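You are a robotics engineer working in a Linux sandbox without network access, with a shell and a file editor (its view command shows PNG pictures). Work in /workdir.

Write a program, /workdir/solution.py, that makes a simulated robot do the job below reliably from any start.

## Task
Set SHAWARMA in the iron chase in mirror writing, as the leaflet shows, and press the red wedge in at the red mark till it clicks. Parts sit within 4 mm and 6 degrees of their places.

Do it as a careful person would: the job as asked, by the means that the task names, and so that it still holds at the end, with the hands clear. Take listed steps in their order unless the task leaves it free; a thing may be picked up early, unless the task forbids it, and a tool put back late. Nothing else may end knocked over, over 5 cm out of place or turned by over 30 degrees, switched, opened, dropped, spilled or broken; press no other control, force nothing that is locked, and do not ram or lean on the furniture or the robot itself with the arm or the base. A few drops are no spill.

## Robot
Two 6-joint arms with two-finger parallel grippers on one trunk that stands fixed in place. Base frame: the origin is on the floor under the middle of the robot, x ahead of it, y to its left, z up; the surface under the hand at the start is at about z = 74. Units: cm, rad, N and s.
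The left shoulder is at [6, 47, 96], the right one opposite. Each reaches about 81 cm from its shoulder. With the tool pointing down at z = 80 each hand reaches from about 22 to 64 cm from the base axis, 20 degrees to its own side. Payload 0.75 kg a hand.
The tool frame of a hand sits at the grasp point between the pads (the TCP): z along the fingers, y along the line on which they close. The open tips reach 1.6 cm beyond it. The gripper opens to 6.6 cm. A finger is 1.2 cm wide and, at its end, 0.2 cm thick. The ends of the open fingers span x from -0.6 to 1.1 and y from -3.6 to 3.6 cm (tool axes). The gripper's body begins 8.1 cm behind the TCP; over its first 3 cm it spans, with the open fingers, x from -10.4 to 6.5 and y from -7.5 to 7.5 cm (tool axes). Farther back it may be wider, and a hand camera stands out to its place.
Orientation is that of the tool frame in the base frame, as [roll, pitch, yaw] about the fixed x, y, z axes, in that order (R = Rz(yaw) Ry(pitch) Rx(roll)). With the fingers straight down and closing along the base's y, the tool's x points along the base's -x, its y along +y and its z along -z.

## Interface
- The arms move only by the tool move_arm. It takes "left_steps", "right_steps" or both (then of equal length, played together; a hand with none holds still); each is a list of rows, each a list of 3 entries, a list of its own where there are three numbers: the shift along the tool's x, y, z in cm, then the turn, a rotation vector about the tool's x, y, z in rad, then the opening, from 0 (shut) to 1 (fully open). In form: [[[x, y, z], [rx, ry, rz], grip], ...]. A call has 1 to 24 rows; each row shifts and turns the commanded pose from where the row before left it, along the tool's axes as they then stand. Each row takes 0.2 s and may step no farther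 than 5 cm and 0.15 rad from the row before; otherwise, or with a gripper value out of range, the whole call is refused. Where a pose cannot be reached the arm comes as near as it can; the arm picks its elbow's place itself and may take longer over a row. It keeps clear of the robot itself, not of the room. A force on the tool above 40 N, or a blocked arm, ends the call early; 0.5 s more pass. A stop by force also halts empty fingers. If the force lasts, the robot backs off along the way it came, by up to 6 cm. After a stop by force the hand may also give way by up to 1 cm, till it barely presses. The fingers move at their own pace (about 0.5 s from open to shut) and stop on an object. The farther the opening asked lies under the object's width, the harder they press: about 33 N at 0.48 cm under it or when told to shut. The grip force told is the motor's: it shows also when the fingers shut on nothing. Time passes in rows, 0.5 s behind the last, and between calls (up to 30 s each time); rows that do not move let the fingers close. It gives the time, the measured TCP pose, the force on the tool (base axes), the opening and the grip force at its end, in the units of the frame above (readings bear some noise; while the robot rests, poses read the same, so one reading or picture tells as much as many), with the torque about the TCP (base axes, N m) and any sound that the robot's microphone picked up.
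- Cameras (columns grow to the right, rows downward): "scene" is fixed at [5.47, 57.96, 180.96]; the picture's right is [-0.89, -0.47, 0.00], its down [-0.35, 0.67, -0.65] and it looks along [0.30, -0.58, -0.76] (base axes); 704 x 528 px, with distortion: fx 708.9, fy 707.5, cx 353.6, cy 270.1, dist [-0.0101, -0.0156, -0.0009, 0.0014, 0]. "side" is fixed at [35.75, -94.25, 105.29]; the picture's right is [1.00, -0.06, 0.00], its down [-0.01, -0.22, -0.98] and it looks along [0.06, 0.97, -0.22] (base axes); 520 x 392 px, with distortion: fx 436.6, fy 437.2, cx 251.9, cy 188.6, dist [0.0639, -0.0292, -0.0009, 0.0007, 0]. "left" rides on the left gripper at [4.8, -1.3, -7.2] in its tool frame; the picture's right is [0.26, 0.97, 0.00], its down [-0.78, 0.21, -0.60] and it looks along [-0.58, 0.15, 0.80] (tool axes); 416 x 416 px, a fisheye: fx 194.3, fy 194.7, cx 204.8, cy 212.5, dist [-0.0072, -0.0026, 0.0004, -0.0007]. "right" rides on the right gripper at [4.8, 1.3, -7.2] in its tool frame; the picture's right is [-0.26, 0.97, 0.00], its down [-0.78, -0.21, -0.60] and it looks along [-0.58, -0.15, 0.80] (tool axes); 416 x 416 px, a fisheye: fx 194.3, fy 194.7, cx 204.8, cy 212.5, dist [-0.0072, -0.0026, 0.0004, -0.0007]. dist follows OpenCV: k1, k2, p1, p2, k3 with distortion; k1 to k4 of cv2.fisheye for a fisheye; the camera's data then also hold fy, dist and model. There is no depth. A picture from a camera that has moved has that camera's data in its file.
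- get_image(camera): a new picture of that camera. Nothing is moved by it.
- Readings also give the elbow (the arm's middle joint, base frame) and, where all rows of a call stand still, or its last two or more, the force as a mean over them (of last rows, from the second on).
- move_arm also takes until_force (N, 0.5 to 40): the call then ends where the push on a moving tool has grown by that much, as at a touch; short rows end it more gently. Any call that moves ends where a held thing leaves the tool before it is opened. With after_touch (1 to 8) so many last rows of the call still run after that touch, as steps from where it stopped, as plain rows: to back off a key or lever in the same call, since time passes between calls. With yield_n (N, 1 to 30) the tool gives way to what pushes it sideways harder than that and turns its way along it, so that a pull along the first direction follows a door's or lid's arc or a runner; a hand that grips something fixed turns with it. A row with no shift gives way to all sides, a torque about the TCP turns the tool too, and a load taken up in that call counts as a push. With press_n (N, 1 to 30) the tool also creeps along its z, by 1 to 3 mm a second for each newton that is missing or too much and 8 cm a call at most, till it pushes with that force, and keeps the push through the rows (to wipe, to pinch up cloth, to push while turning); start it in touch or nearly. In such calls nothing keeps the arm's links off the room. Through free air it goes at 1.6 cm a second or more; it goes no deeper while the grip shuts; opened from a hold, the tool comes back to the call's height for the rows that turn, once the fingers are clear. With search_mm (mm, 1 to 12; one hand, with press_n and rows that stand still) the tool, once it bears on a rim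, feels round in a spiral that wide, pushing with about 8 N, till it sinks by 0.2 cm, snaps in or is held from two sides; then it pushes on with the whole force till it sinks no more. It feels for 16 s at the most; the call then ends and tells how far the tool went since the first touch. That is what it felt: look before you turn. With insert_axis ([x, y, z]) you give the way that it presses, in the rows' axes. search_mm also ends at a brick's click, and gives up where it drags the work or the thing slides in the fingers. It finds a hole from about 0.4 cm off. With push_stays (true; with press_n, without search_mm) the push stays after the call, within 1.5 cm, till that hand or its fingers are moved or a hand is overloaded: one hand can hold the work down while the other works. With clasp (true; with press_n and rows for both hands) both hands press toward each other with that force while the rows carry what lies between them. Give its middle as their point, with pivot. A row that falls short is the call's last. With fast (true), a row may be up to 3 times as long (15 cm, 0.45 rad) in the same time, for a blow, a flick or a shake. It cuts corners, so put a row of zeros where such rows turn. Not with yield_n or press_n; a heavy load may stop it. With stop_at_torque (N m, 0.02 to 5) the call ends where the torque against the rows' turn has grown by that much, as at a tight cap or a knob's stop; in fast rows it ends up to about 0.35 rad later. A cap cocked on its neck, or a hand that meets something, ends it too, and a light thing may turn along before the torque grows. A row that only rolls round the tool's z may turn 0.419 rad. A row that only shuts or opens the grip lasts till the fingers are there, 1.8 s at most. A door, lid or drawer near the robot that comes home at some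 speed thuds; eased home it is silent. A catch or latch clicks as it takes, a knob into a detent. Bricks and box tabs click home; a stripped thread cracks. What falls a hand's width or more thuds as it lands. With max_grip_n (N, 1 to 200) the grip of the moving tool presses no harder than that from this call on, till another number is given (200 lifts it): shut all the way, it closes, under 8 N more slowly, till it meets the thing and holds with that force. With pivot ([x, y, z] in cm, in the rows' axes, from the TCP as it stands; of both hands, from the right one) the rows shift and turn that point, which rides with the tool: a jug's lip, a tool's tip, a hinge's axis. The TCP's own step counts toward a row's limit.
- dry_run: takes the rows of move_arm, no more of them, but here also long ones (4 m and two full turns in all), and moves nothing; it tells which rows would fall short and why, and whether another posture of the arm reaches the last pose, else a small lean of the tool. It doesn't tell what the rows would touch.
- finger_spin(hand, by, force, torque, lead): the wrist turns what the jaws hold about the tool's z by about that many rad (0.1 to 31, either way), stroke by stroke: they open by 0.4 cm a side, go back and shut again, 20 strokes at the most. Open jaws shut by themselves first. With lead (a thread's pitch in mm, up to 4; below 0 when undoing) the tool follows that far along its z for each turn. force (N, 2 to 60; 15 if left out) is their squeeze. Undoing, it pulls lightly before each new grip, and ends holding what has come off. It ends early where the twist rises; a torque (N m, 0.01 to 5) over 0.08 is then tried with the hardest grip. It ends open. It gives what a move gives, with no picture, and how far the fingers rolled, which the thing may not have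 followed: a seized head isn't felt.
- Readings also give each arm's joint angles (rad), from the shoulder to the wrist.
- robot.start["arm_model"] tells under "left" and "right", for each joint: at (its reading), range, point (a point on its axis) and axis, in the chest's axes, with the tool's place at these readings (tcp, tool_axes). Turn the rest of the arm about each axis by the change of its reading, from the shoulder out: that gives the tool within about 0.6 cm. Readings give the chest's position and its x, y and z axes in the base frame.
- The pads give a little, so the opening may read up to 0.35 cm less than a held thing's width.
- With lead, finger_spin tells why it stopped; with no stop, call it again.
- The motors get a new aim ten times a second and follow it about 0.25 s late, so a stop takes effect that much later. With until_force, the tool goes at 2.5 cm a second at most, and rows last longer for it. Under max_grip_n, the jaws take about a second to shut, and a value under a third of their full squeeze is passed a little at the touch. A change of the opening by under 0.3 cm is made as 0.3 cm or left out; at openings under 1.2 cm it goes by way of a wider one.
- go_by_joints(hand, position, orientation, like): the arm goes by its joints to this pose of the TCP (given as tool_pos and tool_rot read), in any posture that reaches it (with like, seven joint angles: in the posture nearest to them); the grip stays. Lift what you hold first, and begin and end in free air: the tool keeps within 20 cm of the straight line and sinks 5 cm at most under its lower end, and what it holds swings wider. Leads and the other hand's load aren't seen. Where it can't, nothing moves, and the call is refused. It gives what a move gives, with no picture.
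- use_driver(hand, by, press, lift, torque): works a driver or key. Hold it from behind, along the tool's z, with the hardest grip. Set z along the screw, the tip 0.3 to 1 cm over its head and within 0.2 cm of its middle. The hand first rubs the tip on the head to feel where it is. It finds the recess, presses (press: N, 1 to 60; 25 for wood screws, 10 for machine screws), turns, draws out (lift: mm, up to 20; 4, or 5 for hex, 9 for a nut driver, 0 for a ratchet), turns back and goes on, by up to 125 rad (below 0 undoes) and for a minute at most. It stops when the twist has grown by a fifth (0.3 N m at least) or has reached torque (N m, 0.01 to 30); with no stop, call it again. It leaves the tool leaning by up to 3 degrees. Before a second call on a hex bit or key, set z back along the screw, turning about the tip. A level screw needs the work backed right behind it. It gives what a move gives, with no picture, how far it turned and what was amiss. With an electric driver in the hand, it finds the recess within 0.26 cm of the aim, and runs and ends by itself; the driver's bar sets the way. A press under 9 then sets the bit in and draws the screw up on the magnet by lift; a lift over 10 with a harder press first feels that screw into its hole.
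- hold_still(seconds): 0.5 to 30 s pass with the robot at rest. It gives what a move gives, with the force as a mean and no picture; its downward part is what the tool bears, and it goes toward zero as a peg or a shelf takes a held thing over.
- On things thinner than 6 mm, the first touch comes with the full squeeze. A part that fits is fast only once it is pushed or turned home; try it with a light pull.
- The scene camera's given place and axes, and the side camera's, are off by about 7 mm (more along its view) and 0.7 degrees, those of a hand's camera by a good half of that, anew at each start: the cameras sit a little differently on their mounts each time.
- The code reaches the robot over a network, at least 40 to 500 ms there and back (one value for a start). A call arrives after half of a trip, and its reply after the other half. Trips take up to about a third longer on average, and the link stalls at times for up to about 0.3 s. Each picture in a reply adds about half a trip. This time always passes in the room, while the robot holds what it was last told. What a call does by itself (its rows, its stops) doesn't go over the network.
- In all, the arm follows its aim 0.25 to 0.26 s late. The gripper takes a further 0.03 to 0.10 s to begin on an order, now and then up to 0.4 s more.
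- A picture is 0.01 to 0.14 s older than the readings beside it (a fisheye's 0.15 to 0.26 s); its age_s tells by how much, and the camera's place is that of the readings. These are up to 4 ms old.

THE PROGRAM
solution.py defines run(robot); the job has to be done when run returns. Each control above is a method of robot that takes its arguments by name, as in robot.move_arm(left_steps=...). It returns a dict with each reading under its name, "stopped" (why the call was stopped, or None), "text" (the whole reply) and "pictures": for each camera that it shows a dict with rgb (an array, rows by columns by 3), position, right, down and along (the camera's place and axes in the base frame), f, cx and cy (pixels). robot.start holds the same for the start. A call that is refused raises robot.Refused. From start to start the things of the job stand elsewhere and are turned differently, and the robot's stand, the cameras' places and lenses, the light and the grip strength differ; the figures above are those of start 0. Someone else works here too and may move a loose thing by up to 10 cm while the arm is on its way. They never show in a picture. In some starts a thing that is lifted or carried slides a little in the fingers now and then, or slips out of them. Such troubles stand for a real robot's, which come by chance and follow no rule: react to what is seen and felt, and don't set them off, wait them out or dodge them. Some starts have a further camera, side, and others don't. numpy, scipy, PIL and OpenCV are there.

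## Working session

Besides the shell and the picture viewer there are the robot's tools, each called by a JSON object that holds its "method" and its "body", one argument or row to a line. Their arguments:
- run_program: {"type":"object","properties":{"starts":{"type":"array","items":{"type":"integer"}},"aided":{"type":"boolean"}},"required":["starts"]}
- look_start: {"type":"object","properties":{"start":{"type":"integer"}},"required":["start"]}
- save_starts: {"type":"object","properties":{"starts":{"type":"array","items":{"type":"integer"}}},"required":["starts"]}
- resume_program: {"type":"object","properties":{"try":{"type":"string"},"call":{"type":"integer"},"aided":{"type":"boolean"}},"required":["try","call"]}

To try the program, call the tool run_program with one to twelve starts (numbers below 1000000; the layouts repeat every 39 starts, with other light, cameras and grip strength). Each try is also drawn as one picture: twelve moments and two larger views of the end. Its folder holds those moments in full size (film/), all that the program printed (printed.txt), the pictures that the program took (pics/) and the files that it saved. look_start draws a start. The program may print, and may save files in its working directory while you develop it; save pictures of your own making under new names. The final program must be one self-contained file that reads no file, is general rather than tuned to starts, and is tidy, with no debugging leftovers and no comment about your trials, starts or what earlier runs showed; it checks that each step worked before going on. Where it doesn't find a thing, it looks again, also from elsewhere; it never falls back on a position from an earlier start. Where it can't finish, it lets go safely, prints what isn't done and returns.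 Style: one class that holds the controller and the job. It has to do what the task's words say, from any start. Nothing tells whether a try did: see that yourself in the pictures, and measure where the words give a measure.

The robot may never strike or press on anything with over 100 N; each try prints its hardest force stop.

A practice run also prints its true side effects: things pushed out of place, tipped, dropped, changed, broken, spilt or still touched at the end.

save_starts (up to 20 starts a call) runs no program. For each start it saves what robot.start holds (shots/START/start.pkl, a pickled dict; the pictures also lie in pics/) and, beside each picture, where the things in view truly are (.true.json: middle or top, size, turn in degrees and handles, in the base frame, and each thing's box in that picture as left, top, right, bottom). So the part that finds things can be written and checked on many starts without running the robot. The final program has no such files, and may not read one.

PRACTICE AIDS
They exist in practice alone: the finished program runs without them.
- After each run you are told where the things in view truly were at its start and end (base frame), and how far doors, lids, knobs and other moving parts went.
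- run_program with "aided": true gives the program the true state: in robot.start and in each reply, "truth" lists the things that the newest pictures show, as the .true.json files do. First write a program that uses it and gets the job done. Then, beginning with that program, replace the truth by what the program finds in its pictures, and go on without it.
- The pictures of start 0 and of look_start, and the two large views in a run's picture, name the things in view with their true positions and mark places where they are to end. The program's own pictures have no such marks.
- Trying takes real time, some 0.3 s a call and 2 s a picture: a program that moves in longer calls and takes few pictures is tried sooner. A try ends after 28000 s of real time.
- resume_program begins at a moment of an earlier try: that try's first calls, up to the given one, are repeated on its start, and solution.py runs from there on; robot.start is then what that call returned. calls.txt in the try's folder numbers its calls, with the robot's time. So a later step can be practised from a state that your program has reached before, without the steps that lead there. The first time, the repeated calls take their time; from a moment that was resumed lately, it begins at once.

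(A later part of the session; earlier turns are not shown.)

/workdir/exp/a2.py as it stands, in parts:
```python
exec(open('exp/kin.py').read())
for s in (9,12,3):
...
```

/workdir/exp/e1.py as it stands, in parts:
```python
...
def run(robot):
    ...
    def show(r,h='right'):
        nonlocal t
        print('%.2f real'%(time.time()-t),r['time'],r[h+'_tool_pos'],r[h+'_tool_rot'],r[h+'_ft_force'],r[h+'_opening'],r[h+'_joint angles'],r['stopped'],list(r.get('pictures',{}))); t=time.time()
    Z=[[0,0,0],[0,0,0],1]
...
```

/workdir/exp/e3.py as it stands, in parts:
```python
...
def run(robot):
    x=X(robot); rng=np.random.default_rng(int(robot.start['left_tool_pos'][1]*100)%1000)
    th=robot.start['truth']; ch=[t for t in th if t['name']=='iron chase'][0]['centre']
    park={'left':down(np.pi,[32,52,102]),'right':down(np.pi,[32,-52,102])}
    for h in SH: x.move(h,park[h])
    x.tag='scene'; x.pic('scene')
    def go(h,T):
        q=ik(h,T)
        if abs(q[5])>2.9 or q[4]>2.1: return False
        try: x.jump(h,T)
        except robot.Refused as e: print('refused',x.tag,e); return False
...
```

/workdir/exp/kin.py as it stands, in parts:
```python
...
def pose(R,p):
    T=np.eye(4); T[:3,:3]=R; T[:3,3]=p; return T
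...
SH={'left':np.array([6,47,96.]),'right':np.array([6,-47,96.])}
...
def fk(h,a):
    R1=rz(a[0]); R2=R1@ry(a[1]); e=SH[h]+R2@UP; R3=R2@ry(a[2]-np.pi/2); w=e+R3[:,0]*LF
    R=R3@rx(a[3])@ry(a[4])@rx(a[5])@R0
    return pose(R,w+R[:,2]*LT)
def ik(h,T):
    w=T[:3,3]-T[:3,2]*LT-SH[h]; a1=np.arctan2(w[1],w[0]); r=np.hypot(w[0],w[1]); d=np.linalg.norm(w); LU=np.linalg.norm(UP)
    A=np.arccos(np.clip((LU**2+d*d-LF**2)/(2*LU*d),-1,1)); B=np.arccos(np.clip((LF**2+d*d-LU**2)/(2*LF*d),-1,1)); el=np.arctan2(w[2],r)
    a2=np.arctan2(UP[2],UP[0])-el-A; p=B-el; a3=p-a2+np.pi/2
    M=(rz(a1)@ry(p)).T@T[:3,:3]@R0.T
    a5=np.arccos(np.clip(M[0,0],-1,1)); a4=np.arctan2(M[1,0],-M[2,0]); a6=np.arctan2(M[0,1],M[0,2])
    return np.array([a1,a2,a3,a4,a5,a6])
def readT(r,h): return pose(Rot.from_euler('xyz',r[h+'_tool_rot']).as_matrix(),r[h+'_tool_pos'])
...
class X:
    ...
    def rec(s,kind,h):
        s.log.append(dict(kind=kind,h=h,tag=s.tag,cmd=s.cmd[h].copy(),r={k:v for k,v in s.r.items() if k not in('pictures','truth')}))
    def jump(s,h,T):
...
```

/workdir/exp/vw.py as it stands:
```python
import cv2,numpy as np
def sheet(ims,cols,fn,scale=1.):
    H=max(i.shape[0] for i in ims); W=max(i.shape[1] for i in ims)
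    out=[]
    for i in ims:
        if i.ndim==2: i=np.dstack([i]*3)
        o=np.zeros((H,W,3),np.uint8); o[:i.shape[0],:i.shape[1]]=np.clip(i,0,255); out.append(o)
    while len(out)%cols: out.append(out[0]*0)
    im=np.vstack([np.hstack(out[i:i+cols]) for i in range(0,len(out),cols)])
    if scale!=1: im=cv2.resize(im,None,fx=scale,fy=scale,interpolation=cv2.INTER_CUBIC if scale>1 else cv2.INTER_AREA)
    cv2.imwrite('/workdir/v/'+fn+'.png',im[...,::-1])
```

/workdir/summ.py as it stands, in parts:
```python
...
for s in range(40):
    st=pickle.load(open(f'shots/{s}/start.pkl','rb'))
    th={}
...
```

View /workdir/v/a.png

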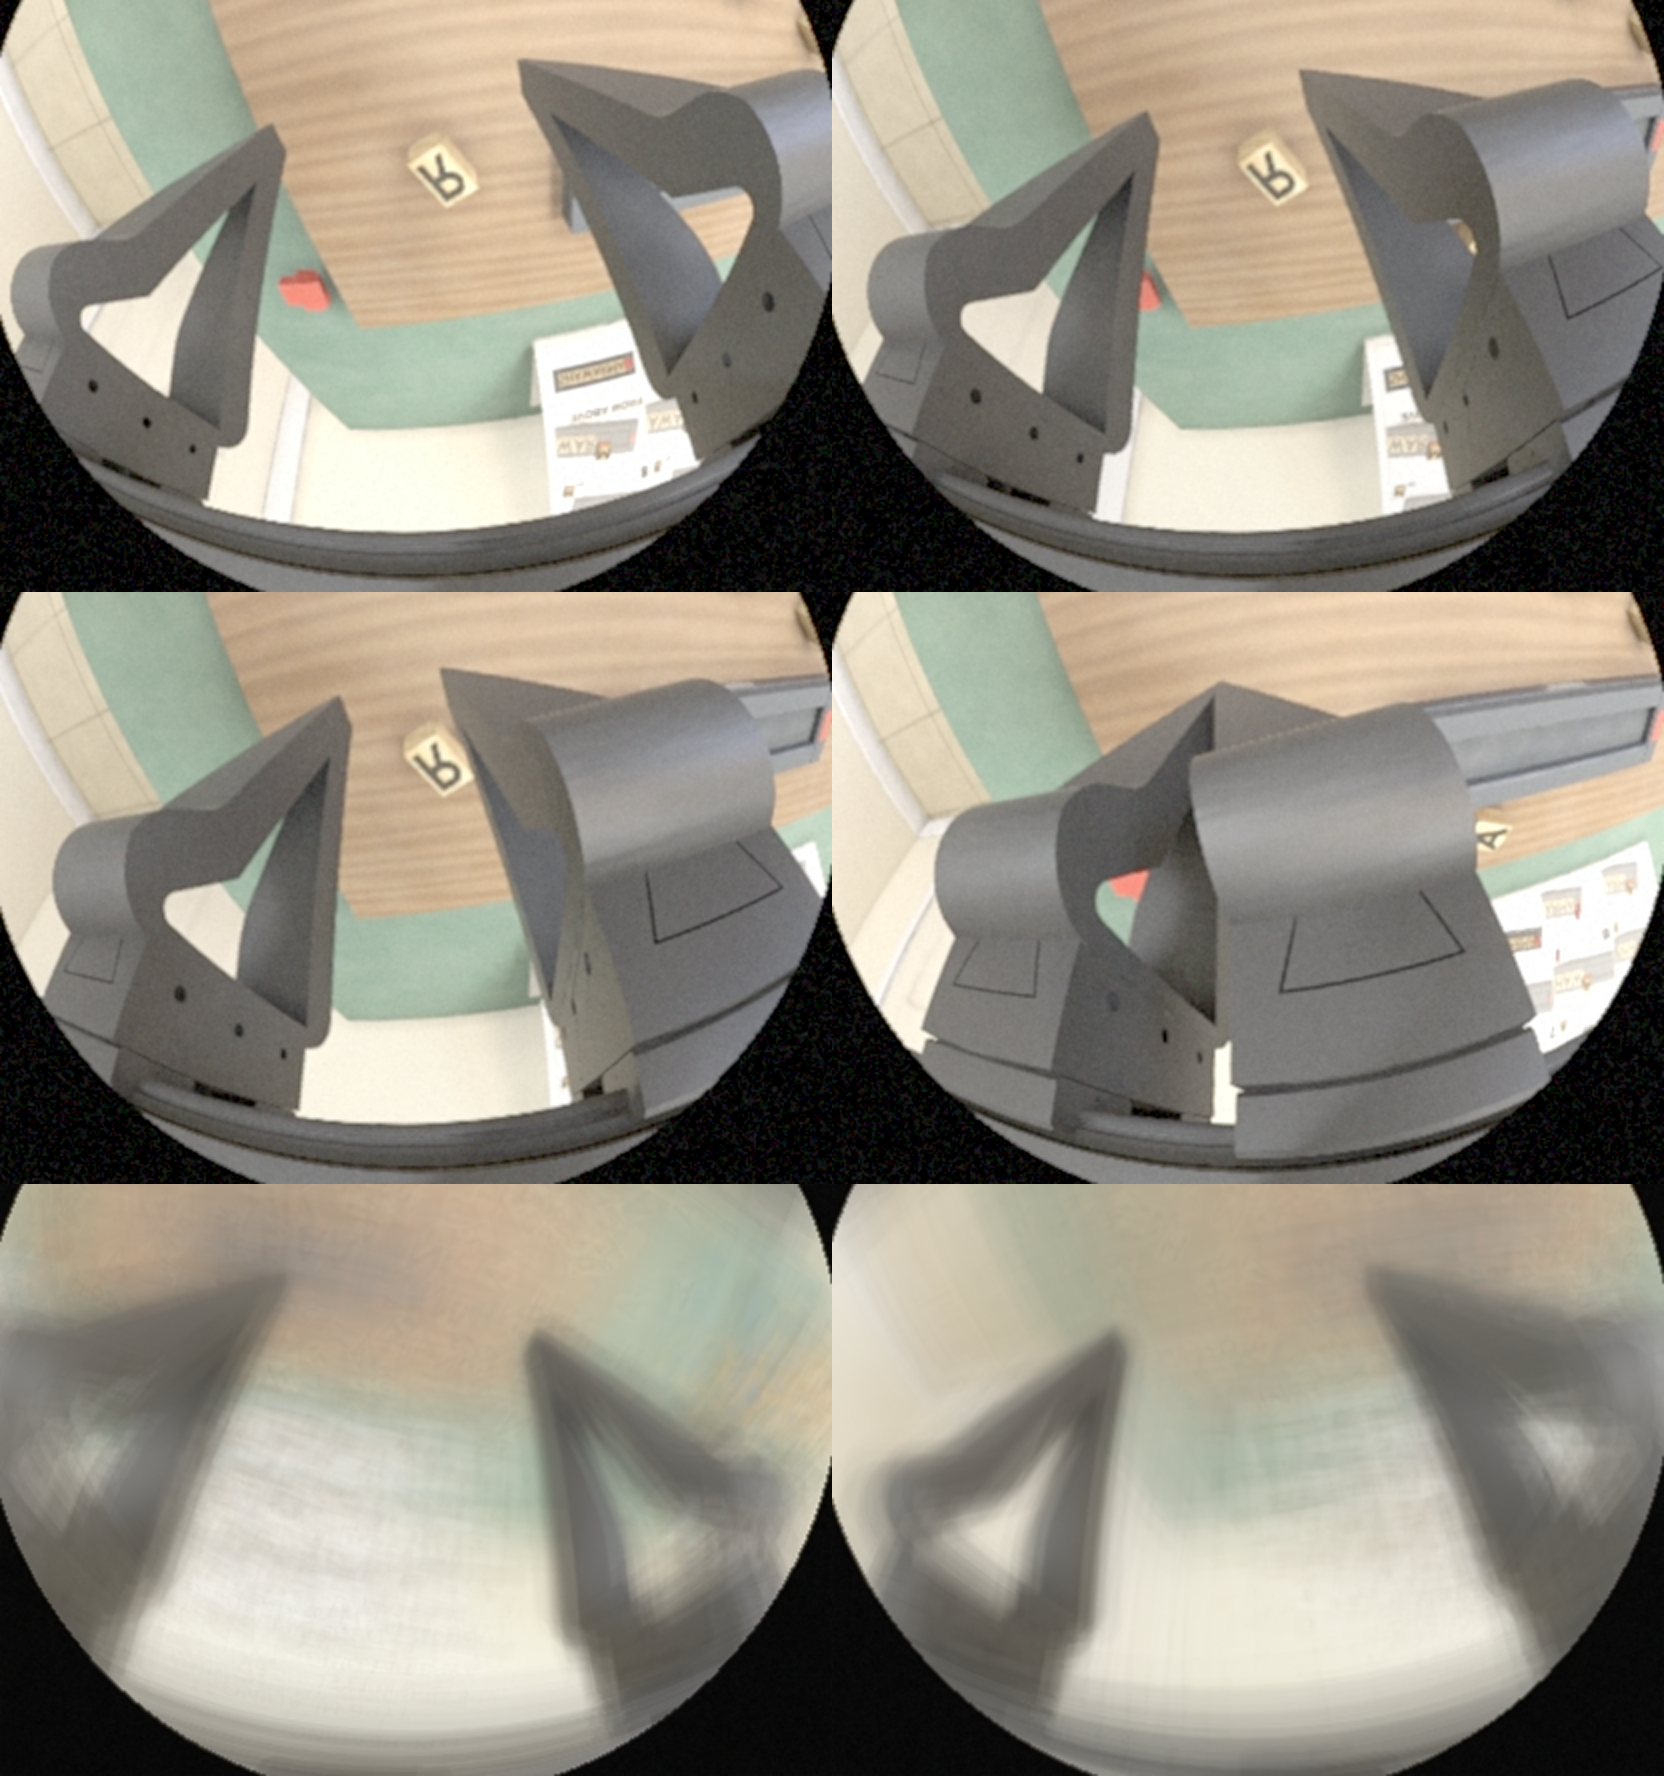

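```bash
cd /workdir; cat > exp/cam.py <<'E'
import cv2
def inv(T):
    R=T[:3,:3].T; return pose(R,-R@T[:3,3])
def apply(T,P): return np.asarray(P)@T[:3,:3].T+T[:3,3]
def twist(d): return pose(Rot.from_rotvec(d[3:]).as_matrix(),d[:3])
def untw(T): return np.r_[T[:3,3],Rot.from_matrix(T[:3,:3]).as_rotvec()]
def camT(p):
    U,_,V=np.linalg.svd(np.c_[p['right'],p['down'],p['along']]); return pose(U@V,p['position'])
def proj(p,P):
    x,y,z=np.moveaxis(P,-1,0); k=p['dist']
    if p['model']=='fisheye':
        r=np.hypot(x,y)+1e-9; t=np.arctan2(r,z); t2=t*t; s=t*(1+t2*(k[0]+t2*(k[1]+t2*(k[2]+t2*k[3]))))/r; u,v=x*s,y*s
    else:
        x,y=x/z,y/z; r=x*x+y*y; s=1+r*(k[0]+r*(k[1]+r*k[4])); u=x*s+2*k[2]*x*y+k[3]*(r+2*x*x); v=y*s+k[2]*(r+2*y*y)+2*k[3]*x*y
    return np.stack([p['f']*u+p['cx'],p['fy']*v+p['cy']],-1)
def samp(im,uv):
    uv=np.asarray(uv,np.float32); sh=uv.shape[:-1]; m=uv.reshape(sh[0],-1,2)
    return cv2.remap(im,m[...,0].copy(),m[...,1].copy(),cv2.INTER_LINEAR).reshape(sh+im.shape[2:])
E
cat > exp/a3.py <<'E'
exec(open('exp/kin.py').read()); exec(open('exp/vw.py').read()); exec(open('exp/cam.py').read())
from scipy.optimize import least_squares
d=pickle.load(open('runs/006_start37/data.pkl','rb'))
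P=[p for p in d['pics'] if p['tag']=='fingers' and p['cam']=='right']; p=P[0]
M=inv(readT(p['r'],'right'))@camT(p)
obs=[(6.6,-1,dict(A=(274,124),B=(286,153),d1=(93,386),d2=(147,423),d3=(193,449),notch=(152,295),apex=(254,183),bot=(219,431),dip=(130,238))),
(6.6,1,dict(A=(519,60),B=(521,93),d1=(768,301),d2=(727,360),d3=(695,398),notch=(674,195),apex=(553,114),bot=(668,375),dip=(660,117))),
(3.99,-1,dict(A=(316,112),B=(327,143),d1=(144,396),d2=(202,433),d3=(248,458),notch=(203,289),apex=(300,174),bot=(275,437))),
(3.99,1,dict(A=(468,70),d1=(662,348),d2=(634,400),d3=(613,427),k1=(671,265),k2=(815,205))),
(2.61,-1,dict(A=(340,104),B=(351,137),d1=(180,402),d2=(239,438),d3=(284,462),notch=(239,286),apex=(328,167),bot=(307,436),dip=(215,218))),
(2.61,1,dict(A=(442,76),k1=(584,292),k2=(769,235))),(0,-1,dict(A=(389,91),d1=(281,409),d2=(333,443),d3=(367,465))),(0,1,dict(k1=(385,325),k2=(644,282)))]
names=sorted({k for o in obs for k in o[2]})
def f(x):
    C=twist(np.array([0,x[0],0,x[1],0,x[2]]))@M; r=[]
    for o,s,D in obs:
        for k,uv in D.items():
            X=x[3:].reshape(-1,3)[names.index(k)]
            r+=list(proj(p,apply(inv(C),[X[0],s*(o/2+X[1]),X[2]]))-(np.array(uv)/2-.25+[0,120]))
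    return r
s=least_squares(f,np.zeros(3+3*len(names))); print(s.x[:3],np.std(s.fun))
for n,X in zip(names,s.x[3:].reshape(-1,3)): print(n,X)
E
python3 exp/a3.py
```

```text
[ 0.128 -0.012  0.002] 0.7273999019331936
A [1.381 0.045 2.029]
B [ 0.56  -0.039  1.709]
apex [ 0.831  0.222 -0.021]
bot [-1.037  0.676 -5.275]
d1 [ 1.861  0.729 -5.903]
d2 [ 0.705  0.708 -5.916]
d3 [-0.449  0.694 -5.918]
dip [ 2.552  0.568 -3.57 ]
k1 [ 2.824  0.651 -5.73 ]
k2 [ 2.709  2.438 -5.712]
notch [ 1.549  0.723 -3.895]
```

```bash
cd /workdir; cat > exp/fit0.py <<'E'
def edges(p,Pc,Tc,W,reach):
    im=p.setdefault('im',p['rgb'].astype(np.float32))
    uv=proj(p,Pc); t=proj(p,Pc+Tc*.01)-uv; t/=np.linalg.norm(t,axis=1,keepdims=True); n=np.c_[-t[:,1],t[:,0]]
    s=np.arange(-reach-4,reach+5); pr=0
    for k in (-1,0,1): pr=pr+samp(im,uv[:,None]+n[:,None]*s[:,None]+k*t[:,None])/3
    a=(pr[:,:-6]+pr[:,1:-5])/2; b=(pr[:,6:]+pr[:,5:-1])/2; g=pr[:,4:-2]-pr[:,2:-4]
    mag=np.linalg.norm(g,axis=2)
    gate=np.clip(((np.log(b+6)-np.log(a+6))*W[:,None]).sum(2)*2-.7,0,1)
    sc=gate*mag/(20+(a+b).mean(2)/2); m=mag[:,1:-1]
    sc=sc[:,1:-1]*(m>=mag[:,:-2])*(m>mag[:,2:])*np.exp(-.5*(s[4:-4]/reach)**2)
    i=sc.argmax(1); r=np.arange(len(i)); l,c,h=mag[r,i],mag[r,i+1],mag[r,i+2]
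    off=s[4:-4][i]+np.clip(.5*(l-h)/(l-2*c+h-1e-6),-.5,.5)
    w=np.clip(sc[r,i]/.15,0,1)*(sc[r,i]>.03)
    H,Wd=im.shape[:2]; tg=uv+n*off[:,None]
    ok=(tg[:,0]>4)&(tg[:,0]<Wd-5)&(tg[:,1]>4)&(tg[:,1]<H-5)
    if p['model']=='fisheye': ok&=np.hypot(tg[:,0]-p['cx'],tg[:,1]-p['cy'])<205
    return tg,n,w*ok
def solve(p,T,P,tg,n,w,T0,L,scale):
    for it in range(4):
        uv=proj(p,apply(T,P)); r=((tg-uv)*n).sum(1)
        J=np.stack([((proj(p,apply(twist(e)@T,P))-uv)*n).sum(1) for e in np.eye(6)*1e-4],1)/1e-4
        ww=w/(1+(r/scale)**2)**2/scale**2
        e=untw(T0@inv(T))
        T=twist(np.linalg.solve(J.T@(J*ww[:,None])+L,J.T@(ww*r)+L@e))@T
    return T,r
def seg(a,b,step,lo=0,hi=1):
    a=np.array(a,float); b=np.array(b,float); l=np.linalg.norm(b-a); k=max(1,int(l*(hi-lo)/step)); s=lo+(hi-lo)*(np.arange(k)+.5)/k
    return a+s[:,None]*(b-a),np.tile((b-a)/l,(k,1))
def segn(a,b,k,lo=0,hi=1):
    a=np.array(a,float); b=np.array(b,float); l=np.linalg.norm(b-a); s=np.linspace(lo,hi,k)
    return a+s[:,None]*(b-a),np.tile((b-a)/l,(k,1))
def finger(F,o):
    Ps=[];Ts=[]
    for s in (-1,1):
        G=F.reshape(-1,3)*[1,s,1]+[0,s*o/2,0]
        for a,b,k,lo,hi in ((0,1,14,.35,.92),(2,3,4,.3,.7),(4,5,20,.08,.9)):
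            P,T=segn(G[a],G[b],k,lo,hi); Ps.append(P); Ts.append(T*s)
    return np.vstack(Ps),np.vstack(Ts)
E
cat > exp/a4.py <<'E'
for f in 'kin vw cam fit0'.split(): exec(open(f'exp/{f}.py').read())
from scipy.optimize import least_squares
F=np.array([[2.3,2.2,-4],[1.08,.2,1.6],[1.08,0,1.6],[.26,0,1.3],[.26,0,1.3],[-2.1,.7,-5.3]]).ravel()
sets=[]
for s in (9,27,37,38,0,34):
    d=pickle.load(open(f'runs/006_start{s}/data.pkl','rb'))
    for h in SH:
        P=[p for p in d['pics'] if p['tag']=='fingers' and p['cam']==h][:4]
        for p in P: p['o']=p['r'][h+'_opening']
        M=inv(inv(readT(P[0]['r'],h))@camT(P[0])); sets.append(dict(P=P,T0=M,T=M,h=h,s=s))
for s in range(40):
    st=pickle.load(open(f'shots/{s}/start.pkl','rb'))
    for h in SH:
        p=st['pictures'][h]; p['o']=st[h+'_opening']; M=inv(inv(readT(st,h))@camT(p)); sets.append(dict(P=[p],T0=M,T=M,h=h,s=s))
L=np.diag(1/np.array([.4]*3+[.03]*3)**2)
def fitset(S,reaches):
    for reach in reaches:
        A=[]
        for p in S['P']:
            P,Tg=finger(F,p['o']); A.append((P,)+edges(p,apply(S['T'],P),Tg@S['T'][:3,:3].T,np.full((len(P),3),.8),reach))
        S['A']=A
        S['T'],r=solve(p,S['T'],*[np.concatenate(a) for a in zip(*A)],S['T0'],L,max(reach/2,.7)); S['r']=r
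for it in range(4):
    for S in sets: fitset(S,(20,14,10,6,4) if it<2 else (10,5,3,2))
    B=sets[:12]; F0=F.copy()
    def f(x):
        r=[(x[:18]-F0)/.5]
        for i,S in enumerate(B):
            T=twist(x[18+6*i:24+6*i])@S['T']; r.append(x[18+6*i:24+6*i]/([.2]*3+[.02]*3))
            for p,(_,tg,n,w) in zip(S['P'],S['A']): r.append(w*((tg-proj(p,apply(T,finger(x[:18],p['o'])[0])))*n).sum(1)/.3)
        return np.concatenate(r)
    s=least_squares(f,np.r_[F,np.zeros(72)],loss='soft_l1',max_nfev=15); F=s.x[:18]
    for S in sets: fitset(S,(10,5,3,2))
    E=np.array([untw(inv(S['T'])@S['T0']) for S in sets[12:]]); m=E.mean(0); print('gauge',m,E.std(0),np.median(np.abs(s.fun))*.3)
    G=twist(m*[1,0,1,0,1,0]); F=apply(inv(G),F.reshape(-1,3)).ravel()
    for S in sets: S['T']=S['T']@G
print(F.reshape(-1,3))
for i,S in enumerate(sets[:12]):
    S2=[q for q in sets[12:] if q['s']==S['s'] and q['h']==S['h']][0]
    print(S['s'],S['h'],untw(S['T']@inv(S['T0'])),untw(inv(S['T'])@S2['T']),np.median(np.abs(S['r'])).round(2))
E=np.array([untw(S['T']@inv(S['T0'])) for S in sets[12:]]); print(E.std(0),np.abs(E).max(0)); print(np.sort([np.median(np.abs(S['r'])) for S in sets])[-10:])
pickle.dump((F,{(S['s'],S['h']):inv(S['T']) for S in sets[:12]}),open('exp/mounts.pkl','wb'))
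E
time python3 exp/a4.py
```

```text
gauge [ 0.363  0.015 -0.552 -0.002 -0.008 -0.   ] [0.396 0.221 0.415 0.005 0.004 0.007] 0.08397096163194528
gauge [ 0.092  0.02  -0.083 -0.002  0.005  0.   ] [0.39  0.221 0.402 0.006 0.005 0.007] 0.07676992024614372
gauge [-0.027  0.02  -0.033 -0.002 -0.004  0.   ] [0.393 0.222 0.406 0.006 0.004 0.007] 0.06664980803760312
gauge [ 0.014  0.02   0.039 -0.002 -0.001  0.   ] [0.392 0.222 0.408 0.005 0.004 0.007] 0.06902564014574525
[[ 1.746  2.09  -2.819]
 [ 0.719  0.006  2.165]
 [ 0.112 -0.05   1.811]
 [-0.886  0.156  0.55 ]
 [-0.355  0.061  0.998]
 [-2.646  0.697 -5.286]]
9 left [-0.046  0.064 -0.09  -0.002 -0.002 -0.003] [ 0.008  0.001 -0.011  0.002  0.002  0.001] 0.08
9 right [ 0.405 -0.064 -0.606 -0.006 -0.004 -0.001] [ 0.007 -0.001 -0.025 -0.     0.002 -0.001] 0.09
27 left [ 0.328 -0.392 -0.566 -0.01  -0.006 -0.001] [ 0.011  0.01  -0.003  0.001  0.002  0.002] 0.09
27 right [-0.083 -0.087  0.131  0.004 -0.004 -0.003] [ 0.004  0.003 -0.005 -0.001  0.     0.   ] 0.08
37 left [-0.056  0.399 -0.146  0.003 -0.002 -0.004] [ 0.007  0.004 -0.001  0.001  0.     0.002] 0.09
37 right [-0.297 -0.63  -0.089 -0.002 -0.002 -0.01 ] [ 0.009 -0.001 -0.01  -0.001  0.002 -0.001] 0.09
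38 left [ 0.088 -0.172 -1.189  0.003 -0.011  0.001] [ 0.003  0.004 -0.001  0.001  0.     0.001] 0.07
38 right [ 0.173 -0.039 -0.662  0.004  0.003 -0.001] [ 0.003  0.     0.002 -0.002  0.    -0.002] 0.08
0 left [-0.21  -0.063  0.367 -0.003 -0.012  0.002] [ 0.015 -0.003 -0.028  0.002  0.002  0.001] 0.1
0 right [-0.269 -0.129  0.672  0.002  0.001  0.   ] [ 0.018 -0.001 -0.055 -0.003 -0.001 -0.003] 0.11
34 left [-0.071  0.025 -0.108 -0.001  0.    -0.001] [-0.004  0.007  0.017  0.002  0.001  0.001] 0.09
34 right [-0.287 -0.242 -0.476  0.004  0.003  0.001] [ 0.002 -0.003  0.007 -0.     0.002 -0.001] 0.09
[0.199 0.214 0.529 0.004 0.007 0.005] [0.494 0.579 1.229 0.009 0.022 0.017]
[0.109 0.109 0.109 0.111 0.115 0.116 0.12  0.12  0.14  0.151]
real	0m38.360s
user	0m42.125s
sys	0m0.662s
```

```bash
cd /workdir; cat >> exp/fit0.py <<'E'
FINGER=[np.array([[.82,0,1.6],[.82,.2,1.6],[-.15,0,1.6],[-.15,.2,1.6],[-2.7,.7,-5.4],[-2.7,2.6,-5.4],[2,2.6,-4],[2,.55,-4]]),
 np.array([[x,y,z] for x,z in((2,-4),(2.75,-4.4),(2.95,-5),(2.4,-6.2),(-2.7,-5.4)) for y in(.6,2.9)])]
def hullmask(p,m,Pc):
    s=np.linspace(0,1,5)[:,None,None,None]; Q=(Pc[None,:,None]*s+Pc[None,None]*(1-s)).reshape(-1,3)
    cv2.fillConvexPoly(m,cv2.convexHull(np.round(proj(p,Q)).astype(np.int32)),1)
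def fmask(p,M,o):
    m=np.zeros(p['rgb'].shape[:2],np.uint8)
    for s in(-1,1):
        for H in FINGER: hullmask(p,m,apply(inv(M),H*[1,s,1]+[0,s*o/2,0]))
    m[365:]=1
    return cv2.dilate(m,np.ones((9,9),np.uint8))
def boxsil(lo,hi,c,step):
    lo=np.array(lo,float);hi=np.array(hi,float); B=np.array([lo,hi]); Ps=[];Ts=[]
    vis=lambda a,s:(c[a]-B[s,a])*(2*s-1)>0
    for a in range(3):
        b,d=(a+1)%3,(a+2)%3
        for sb in(0,1):
            for sd in(0,1):
                if vis(b,sb)!=vis(d,sd):
                    p0=lo.copy(); p0[b]=B[sb,b]; p0[d]=B[sd,d]; p1=p0.copy(); p1[a]=hi[a]
                    P,T=seg(p0,p1,step); sg=np.sign(np.cross(p0-c,T[0])@(p0-(lo+hi)/2)); Ps.append(P); Ts.append(T*sg)
    return np.vstack(Ps),np.vstack(Ts)
def hits(c,P,lo,hi,far=.98):
    d=P-c; d=np.where(abs(d)<1e-9,1e-9,d); a=(np.array(lo)-c)/d; b=(np.array(hi)-c)/d; t0=np.minimum(a,b).max(1); t1=np.maximum(a,b).min(1)
    return (t0<t1)&(t1>0)&(t0<far)
def kit(c,G):
    z1,z2,hw,hl,e,r0,r1,rw=G
    out=[]
    P,T=boxsil([-20,-31,-1.2],[14,31,0],c,1.); k=~hits(c,P,[-4.2,-13.5,0],[4.2,13.5,2.6]); out.append((P[k],T[k],0))
    P,T=boxsil([-hw,-hl,0],[hw,hl,z1],c,.5); k=abs(P[:,1])<e-.8; out.append((P[k],T[k],1))
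    P,T=boxsil([-hw,-hl,0],[hw,hl,z2],c,.4); k=abs(P[:,1])>e+.4; out.append((P[k],T[k],2))
    P,T=boxsil([-rw,r0,z2],[rw,r1,z2+.001],c,.35); k=abs(T[:,2])<.5; out.append((P[k],T[k],3))
    return np.vstack([o[0] for o in out]),np.vstack([o[1] for o in out]),np.concatenate([np.full(len(o[0]),o[2]) for o in out])
WK=np.array([[-2.5,2.5,0],[2,0,-2],[2,0,-2],[-1.5,1.5,0]])
E
cat > exp/a5.py <<'E'
for f in 'kin vw cam fit0'.split(): exec(open(f'exp/{f}.py').read())
F,mounts=pickle.load(open('exp/mounts.pkl','rb'))
G=np.array([2.1,2.25,3.8,13.15,11.35,11.6,12.8,1.5])
V=[]
for s in (9,27,37,38,0,34):
    d=pickle.load(open(f'runs/006_start{s}/data.pkl','rb'))
    ch=[t for t in d['truth'] if t['name']=='iron chase'][0]['centre']; K=pose(np.eye(3),[ch[0],ch[1],75.2])
    for p in d['pics']:
        h=p['cam']
        if h in SH and p['tag']!='body' and p['r'][h+'_opening']>6:
            p.update(s=s,K=K,M=mounts[s,h]); p['T0']=inv(readT(p['r'],h)@p['M'])@K; p['T']=p['T0']; V.append(p)
L=np.diag(1/np.array([1.]*3+[.06]*3)**2)
def reg(p,reaches):
    m=fmask(p,p['M'],6.6); T=p['T']
    for reach in reaches:
        c=inv(T)[:3,3]; P,Tg,kd=kit(c,G)
        tg,n,w=edges(p,apply(T,P),Tg@T[:3,:3].T,WK[kd],reach); w=w*(samp(m,tg)==0)*~hits(apply(p['K'],c),apply(p['K'],P),[-30,-70,78],[19,70,84])
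        T,r=solve(p,T,P,tg,n,w,p['T0'],L,max(reach/2.5,.6))
    p['T']=T; p['A']=(P,tg,n,w,kd,r); p['good']=(w*(abs(r)<1)).sum(); del p['im']
for p in V: reg(p,(24,16,10,6,3,2))
for it in range(3):
    H=np.eye(8)*1e-3; g=np.zeros(8)
    for p in V:
        P,tg,n,w,kd,r=p['A']; T=p['T']
        if p['good']<80: continue
        uv=proj(p,apply(T,P)); ww=w/(1+(r/1.)**2)**2
        J=np.stack([((proj(p,apply(twist(e)@T,P))-uv)*n).sum(1) for e in np.eye(6)*1e-4],1)/1e-4
        D=np.stack([((proj(p,apply(T,P+e))-uv)*n).sum(1) for e in np.eye(3)*1e-4],1)/1e-4
        at=lambda a,v:np.isclose(abs(P[:,a]),v,atol=.002)*np.sign(P[:,a])*D[:,a]
        Q=np.stack([at(2,G[0])*(kd==1),at(2,G[1])*(kd>=2),at(0,G[2])*(kd>0),at(1,G[3])*(kd==2),0*r,at(1,G[5])*(kd==3),at(1,G[6])*(kd==3),at(0,G[7])*(kd==3)],1)
        Q=Q-J@np.linalg.solve(J.T@(J*ww[:,None])+L,J.T@(Q*ww[:,None])); H+=Q.T@(Q*ww[:,None]); g+=Q.T@(ww*r)
    G=G+np.linalg.solve(H,g); print(G)
    for p in V: reg(p,(3,2))
print(np.percentile([p['good'] for p in V],[0,5,10,25,50,75]))
pickle.dump((G,V),open('exp/views.pkl','wb'))
ims=[]
for p in V[3::33]:
    im=p['rgb'].copy(); m=fmask(p,p['M'],6.6); im[m>0]=im[m>0]//2+np.uint8([0,0,90]); P,tg,n,w,kd,r=p['A']
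    for q,a,b in zip(proj(p,apply(p['T'],P)),w,r): cv2.circle(im,tuple(np.round(q).astype(int).tolist()),1,(0,255,0) if a>.3 and abs(b)<1 else (255,0,0),-1)
    ims.append(im)
sheet(ims[:12],4,'a')
E
time python3 exp/a5.py
```

```text
[ 2.201  2.235  3.743 13.106 11.35  11.635 12.782  1.439]
[ 2.223  2.236  3.731 13.093 11.35  11.675 12.781  1.43 ]
[ 2.23   2.238  3.728 13.088 11.35  11.695 12.777  1.428]
[ 17.958  35.675  50.216  86.779 126.713 175.674]
real	0m29.108s
user	0m28.313s
sys	0m0.621s
```

View /workdir/v/a.png

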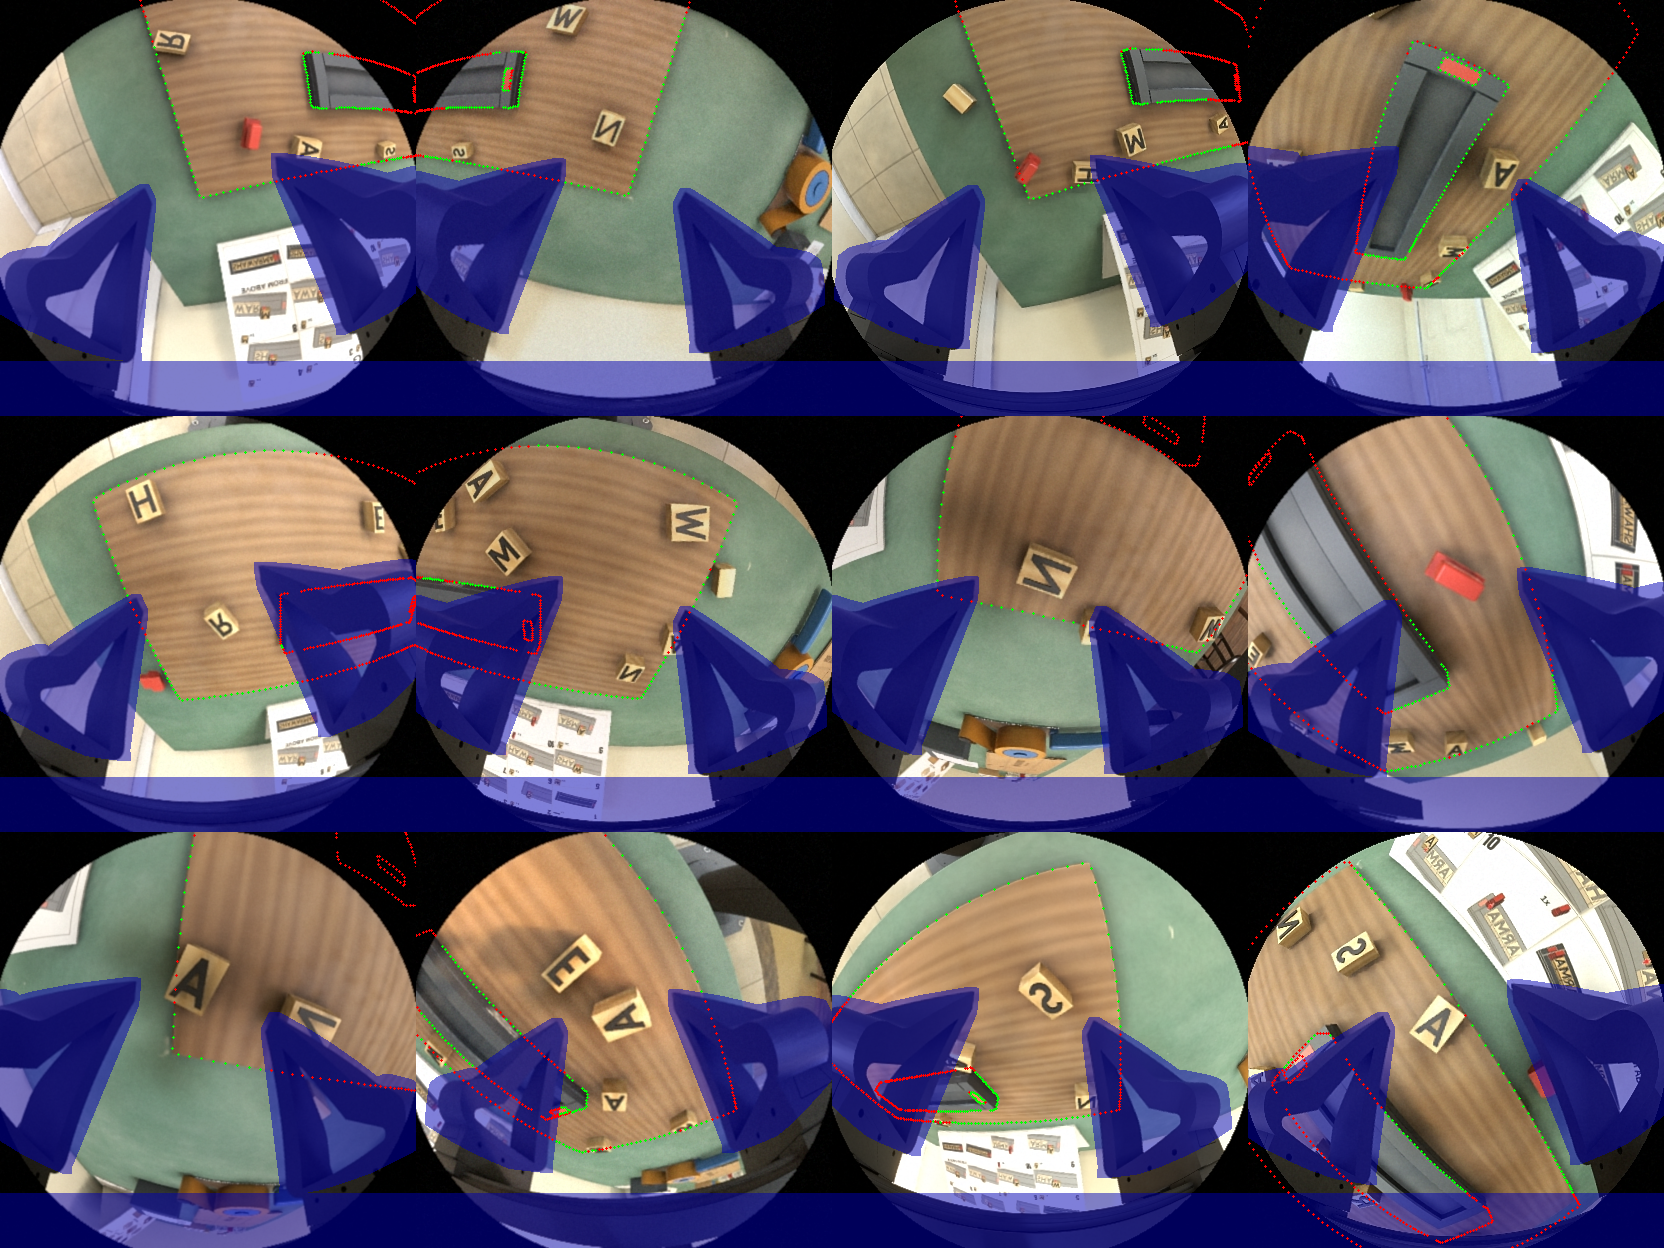

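```bash
cd /workdir; cat > exp/a6.py <<'E'
for f in 'kin vw cam fit0'.split(): exec(open(f'exp/{f}.py').read())
G,V=pickle.load(open('exp/views.pkl','rb'))
def jac(h,q):
    T=fk(h,q); J=[]
    for e in np.eye(6)*1e-5:
        U=fk(h,q+e); J.append(np.r_[U[:3,3]-T[:3,3],Rot.from_matrix(U[:3,:3]@T[:3,:3].T).as_rotvec()]/1e-5)
    return np.array(J).T
rows_=[]
for s in (9,27,37,38,0,34):
  for h in SH:
    P=[p for p in V if p['s']==s and p['cam']==h and p['good']>70]
    q=np.array([ik(h,readT(p['r'],h)) for p in P]); qt=np.array([ik(h,p['K']@inv(p['T'])@inv(p['M'])) for p in P])
    d=(qt-q+np.pi)%(2*np.pi)-np.pi
    e=np.array([(p['K']@inv(p['T'])@inv(p['M']))[:3,3]-readT(p['r'],h)[:3,3] for p in P])
    md=np.median(d,0)
    e2=np.array([(p['K']@inv(p['T'])@inv(p['M']))[:3,3]-fk(h,a+md)[:3,3] for p,a in zip(P,q)])
    mad=lambda d:1.48*np.median(abs(d-np.median(d,0)),0)
    print(s,h,len(P),np.round(md*1000),np.round(mad(d)*1000),np.median(e,0).round(2),mad(e).round(2),mad(e2).round(2))
    if s==27 and h=='right':
        for p,a,b,c in zip(P,q,d,e): print('   ',p['tag'][:8].ljust(8),a.round(2),np.round(b*1000),c.round(2))
ims=[]
for z in (2.3,1.9,1.5,1.1,.7):
    acc=0;ws=0
    for p in V:
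        if p['tag']=='chase' and p['good']>100:
            X,Y=np.meshgrid(np.arange(-4,4,.025),np.r_[np.arange(-13.5,-8,.025),np.arange(8,13.5,.025)])
            Pc=apply(p['T'],np.dstack([X,Y,X*0+z])); uv=proj(p,Pc); w=(samp(fmask(p,p['M'],6.6),uv)==0)*(np.hypot(uv[...,0]-205,uv[...,1]-212)<200)/np.linalg.norm(Pc,axis=2)**4
            acc=acc+samp(p['rgb'],uv)*w[...,None]; ws=ws+w
    im=np.clip((acc/ws[...,None]-30)*3,0,255).astype(np.uint8); im[215:225,::40]=(0,255,0); im[20::40,:8]=(0,255,0); ims.append(im)
ims=[np.hstack(ims)]
P=[p for p in V if p['tag']=='chase' and p['s'] in (34,0) and p['good']>100]
o=[]
for p in P:
    for y in (-11.3,11.3):
        c=apply(p['T'],[0,y,2]); u,v=proj(p,c).astype(int)
        if np.linalg.norm(c)<17 and 55<u<360 and 55<v<220: o.append(cv2.resize(np.clip(p['rgb'][v-50:v+50,u-50:u+50]*1.7,0,255).astype(np.uint8),None,fx=4,fy=4,interpolation=cv2.INTER_CUBIC))
ims+=[np.hstack(o[:4]),np.hstack(o[-4:])]
sheet(ims,1,'a')
E
time python3 exp/a6.py
```

```text
9 left 31 [  3. -14.  20. -23. -26.  12.] [3. 2. 3. 5. 4. 6.] [-0.18 -0.08  0.17] [0.14 0.12 0.08] [0.07 0.12 0.06]
9 right 28 [-18.  -9.   8.  41.   1. -43.] [1. 2. 4. 4. 3. 5.] [-0.03 -0.25  0.17] [0.11 0.12 0.04] [0.07 0.05 0.06]
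27 left 29 [-22.  25. -38.  85.  51.   7.] [ 3.  4. 11.  6. 10.  5.] [ 0.25  0.23 -0.19] [0.14 0.13 0.11] [0.14 0.18 0.12]
27 right 23 [-27. -16.  22.  73. -16.  -6.] [1. 3. 7. 3. 4. 3.] [ 0.02 -0.24  0.25] [0.19 0.21 0.03] [0.11 0.05 0.09]
    fingers  [0.81 0.28 1.83 0.   1.04 0.81] [-28. -13.  12.  72.  -6.  -5.] [-0.21  0.02  0.24]
    fingers  [ 0.81  0.29  1.82 -0.    1.04  0.81] [-27. -13.  11.  71.  -6.  -2.] [-0.21  0.02  0.26]
    survey   [ 0.66  0.09  1.95 -0.    1.13  0.65] [-32. -12.   6.  75.  -1.  -9.] [-0.23  0.16  0.3 ]
    survey   [ 0.46  0.45  1.38 -0.    1.32  0.46] [-33. -18.  21.  79. -18. -13.] [-0.11 -0.07  0.28]
    survey   [0.74 0.75 0.88 0.   1.38 0.74] [-23. -30.  47.  67. -33.  -1.] [-0.16 -0.18  0.31]
    survey   [0.95 0.5  1.36 0.   1.32 0.95] [-24. -15.  18.  69. -12.   0.] [-0.27 -0.01  0.23]
    chase    [0.9  0.91 0.89 0.   1.1  2.71] [-27. -22.  36.  73. -22.  -4.] [ 0.16 -0.43  0.25]
    chase    [ 0.8   0.65  1.32 -0.    1.15  2.37] [-27. -17.  24.  72. -16.  -5.] [-0.09 -0.21  0.22]
    chase    [ 0.86  0.65  1.41 -0.    0.78  2.69] [-27. -15.  22.  71. -15.  -1.] [ 0.25 -0.51  0.24]
    chase    [ 0.81  0.58  1.61 -0.01  0.64  2.3 ] [-27. -15.  21.  71. -16.  -3.] [ 0.26 -0.57  0.23]
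    chase    [ 0.84  0.76  1.2  -0.    0.94  2.56] [-27. -17.  26.  72. -18.  -4.] [ 0.18 -0.44  0.25]
    chase    [ 0.84  0.81  0.97 -0.    1.27 -0.93] [-27. -20.  30.  75. -20.  -8.] [-0.04 -0.21  0.26]
    chase    [ 0.81  0.56  1.47 -0.    0.88 -0.56] [-27. -14.  20.  76. -17.  -7.] [ 0.09 -0.28  0.24]
    chase    [ 0.9   0.92  0.86  0.    1.17 -0.57] [-26. -27.  47.  73. -31.  -6.] [ 0.05 -0.38  0.23]
    chase    [ 0.9   0.73  1.22 -0.    0.94 -0.8 ] [-28. -17.  26.  77. -18.  -8.] [ 0.15 -0.41  0.22]
    chase    [ 0.86  0.74  1.18 -0.    1.03 -0.69] [-27. -17.  27.  74. -18.  -7.] [ 0.05 -0.33  0.23]
    up       [ 0.86  0.72  1.06 -0.    1.22 -0.69] [-26. -20.  30.  74. -19.  -6.] [-0.08 -0.25  0.27]
    letter h [ 0.51  0.71  1.14 -0.    1.15 -1.17] [-26. -11.  -1.  73.  10.  -0.] [ 0.01 -0.1   0.69]
    letter m [ 0.63  0.69  1.21 -0.    0.99 -1.19] [-27. -18.  25.  77. -19.  -8.] [ 0.04 -0.33  0.33]
    letter m [ 0.63  0.88  0.93 -0.    1.26  2.34] [-28. -15.  22.  73. -15.  -8.] [ 0.07 -0.25  0.26]
    letter m [0.66 0.94 0.87 0.   1.34 2.46] [-28. -16.  25.  72. -16.  -6.] [ 0.05 -0.22  0.26]
    red wedg [ 0.41  0.49  1.56 -0.    0.96 -1.45] [-33. -12.  15.  84. -13. -18.] [ 0.02 -0.24  0.23]
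    up       [ 0.45  0.33  1.59 -0.01  1.08  1.95] [-31. -16.  13.  75.  -6.  -8.] [-0.11 -0.16  0.41]
37 left 31 [-14.   5.  -9.  40.   8. -32.] [1. 5. 8. 4. 7. 3.] [ 0.   -0.13  0.02] [0.07 0.09 0.05] [0.04 0.07 0.05]
37 right 27 [ -5.  10. -22.  -5.  37. -39.] [ 1.  5. 10.  2.  5.  2.] [ 0.14 -0.36  0.03] [0.08 0.07 0.09] [0.08 0.08 0.04]
38 left 24 [ 10.  -4.   1. -24.   6.  16.] [2. 4. 6. 3. 4. 4.] [0.02 0.19 0.19] [0.07 0.05 0.04] [0.04 0.07 0.05]
38 right 32 [ 19.  11. -19. -67.  26.  -6.] [2. 4. 6. 3. 7. 4.] [ 0.18 -0.15 -0.02] [0.14 0.17 0.12] [0.11 0.09 0.06]
0 left 24 [-12. -28.  55.   6. -56.  -7.] [ 1.  3. 10.  7.  8.  6.] [-0.5  -0.41  0.24] [0.13 0.06 0.2 ] [0.1  0.08 0.07]
0 right 32 [ -8.  26. -52.  -6.  77. -29.] [ 3. 12. 27.  3. 13.  5.] [ 0.09 -0.6   0.02] [0.09 0.15 0.1 ] [0.18 0.23 0.09]
34 left 27 [  6. -16.  16. -27. -14.  10.] [2. 3. 7. 5. 4. 4.] [-0.1  -0.04  0.4 ] [0.06 0.09 0.11] [0.07 0.08 0.07]
34 right 36 [-14. -10.   8.  46.  -7.  22.] [2. 2. 4. 2. 4. 4.] [-0.07  0.1   0.3 ] [0.12 0.13 0.04] [0.05 0.09 0.05]
real	0m8.978s
user	0m8.413s
sys	0m1.092s
```

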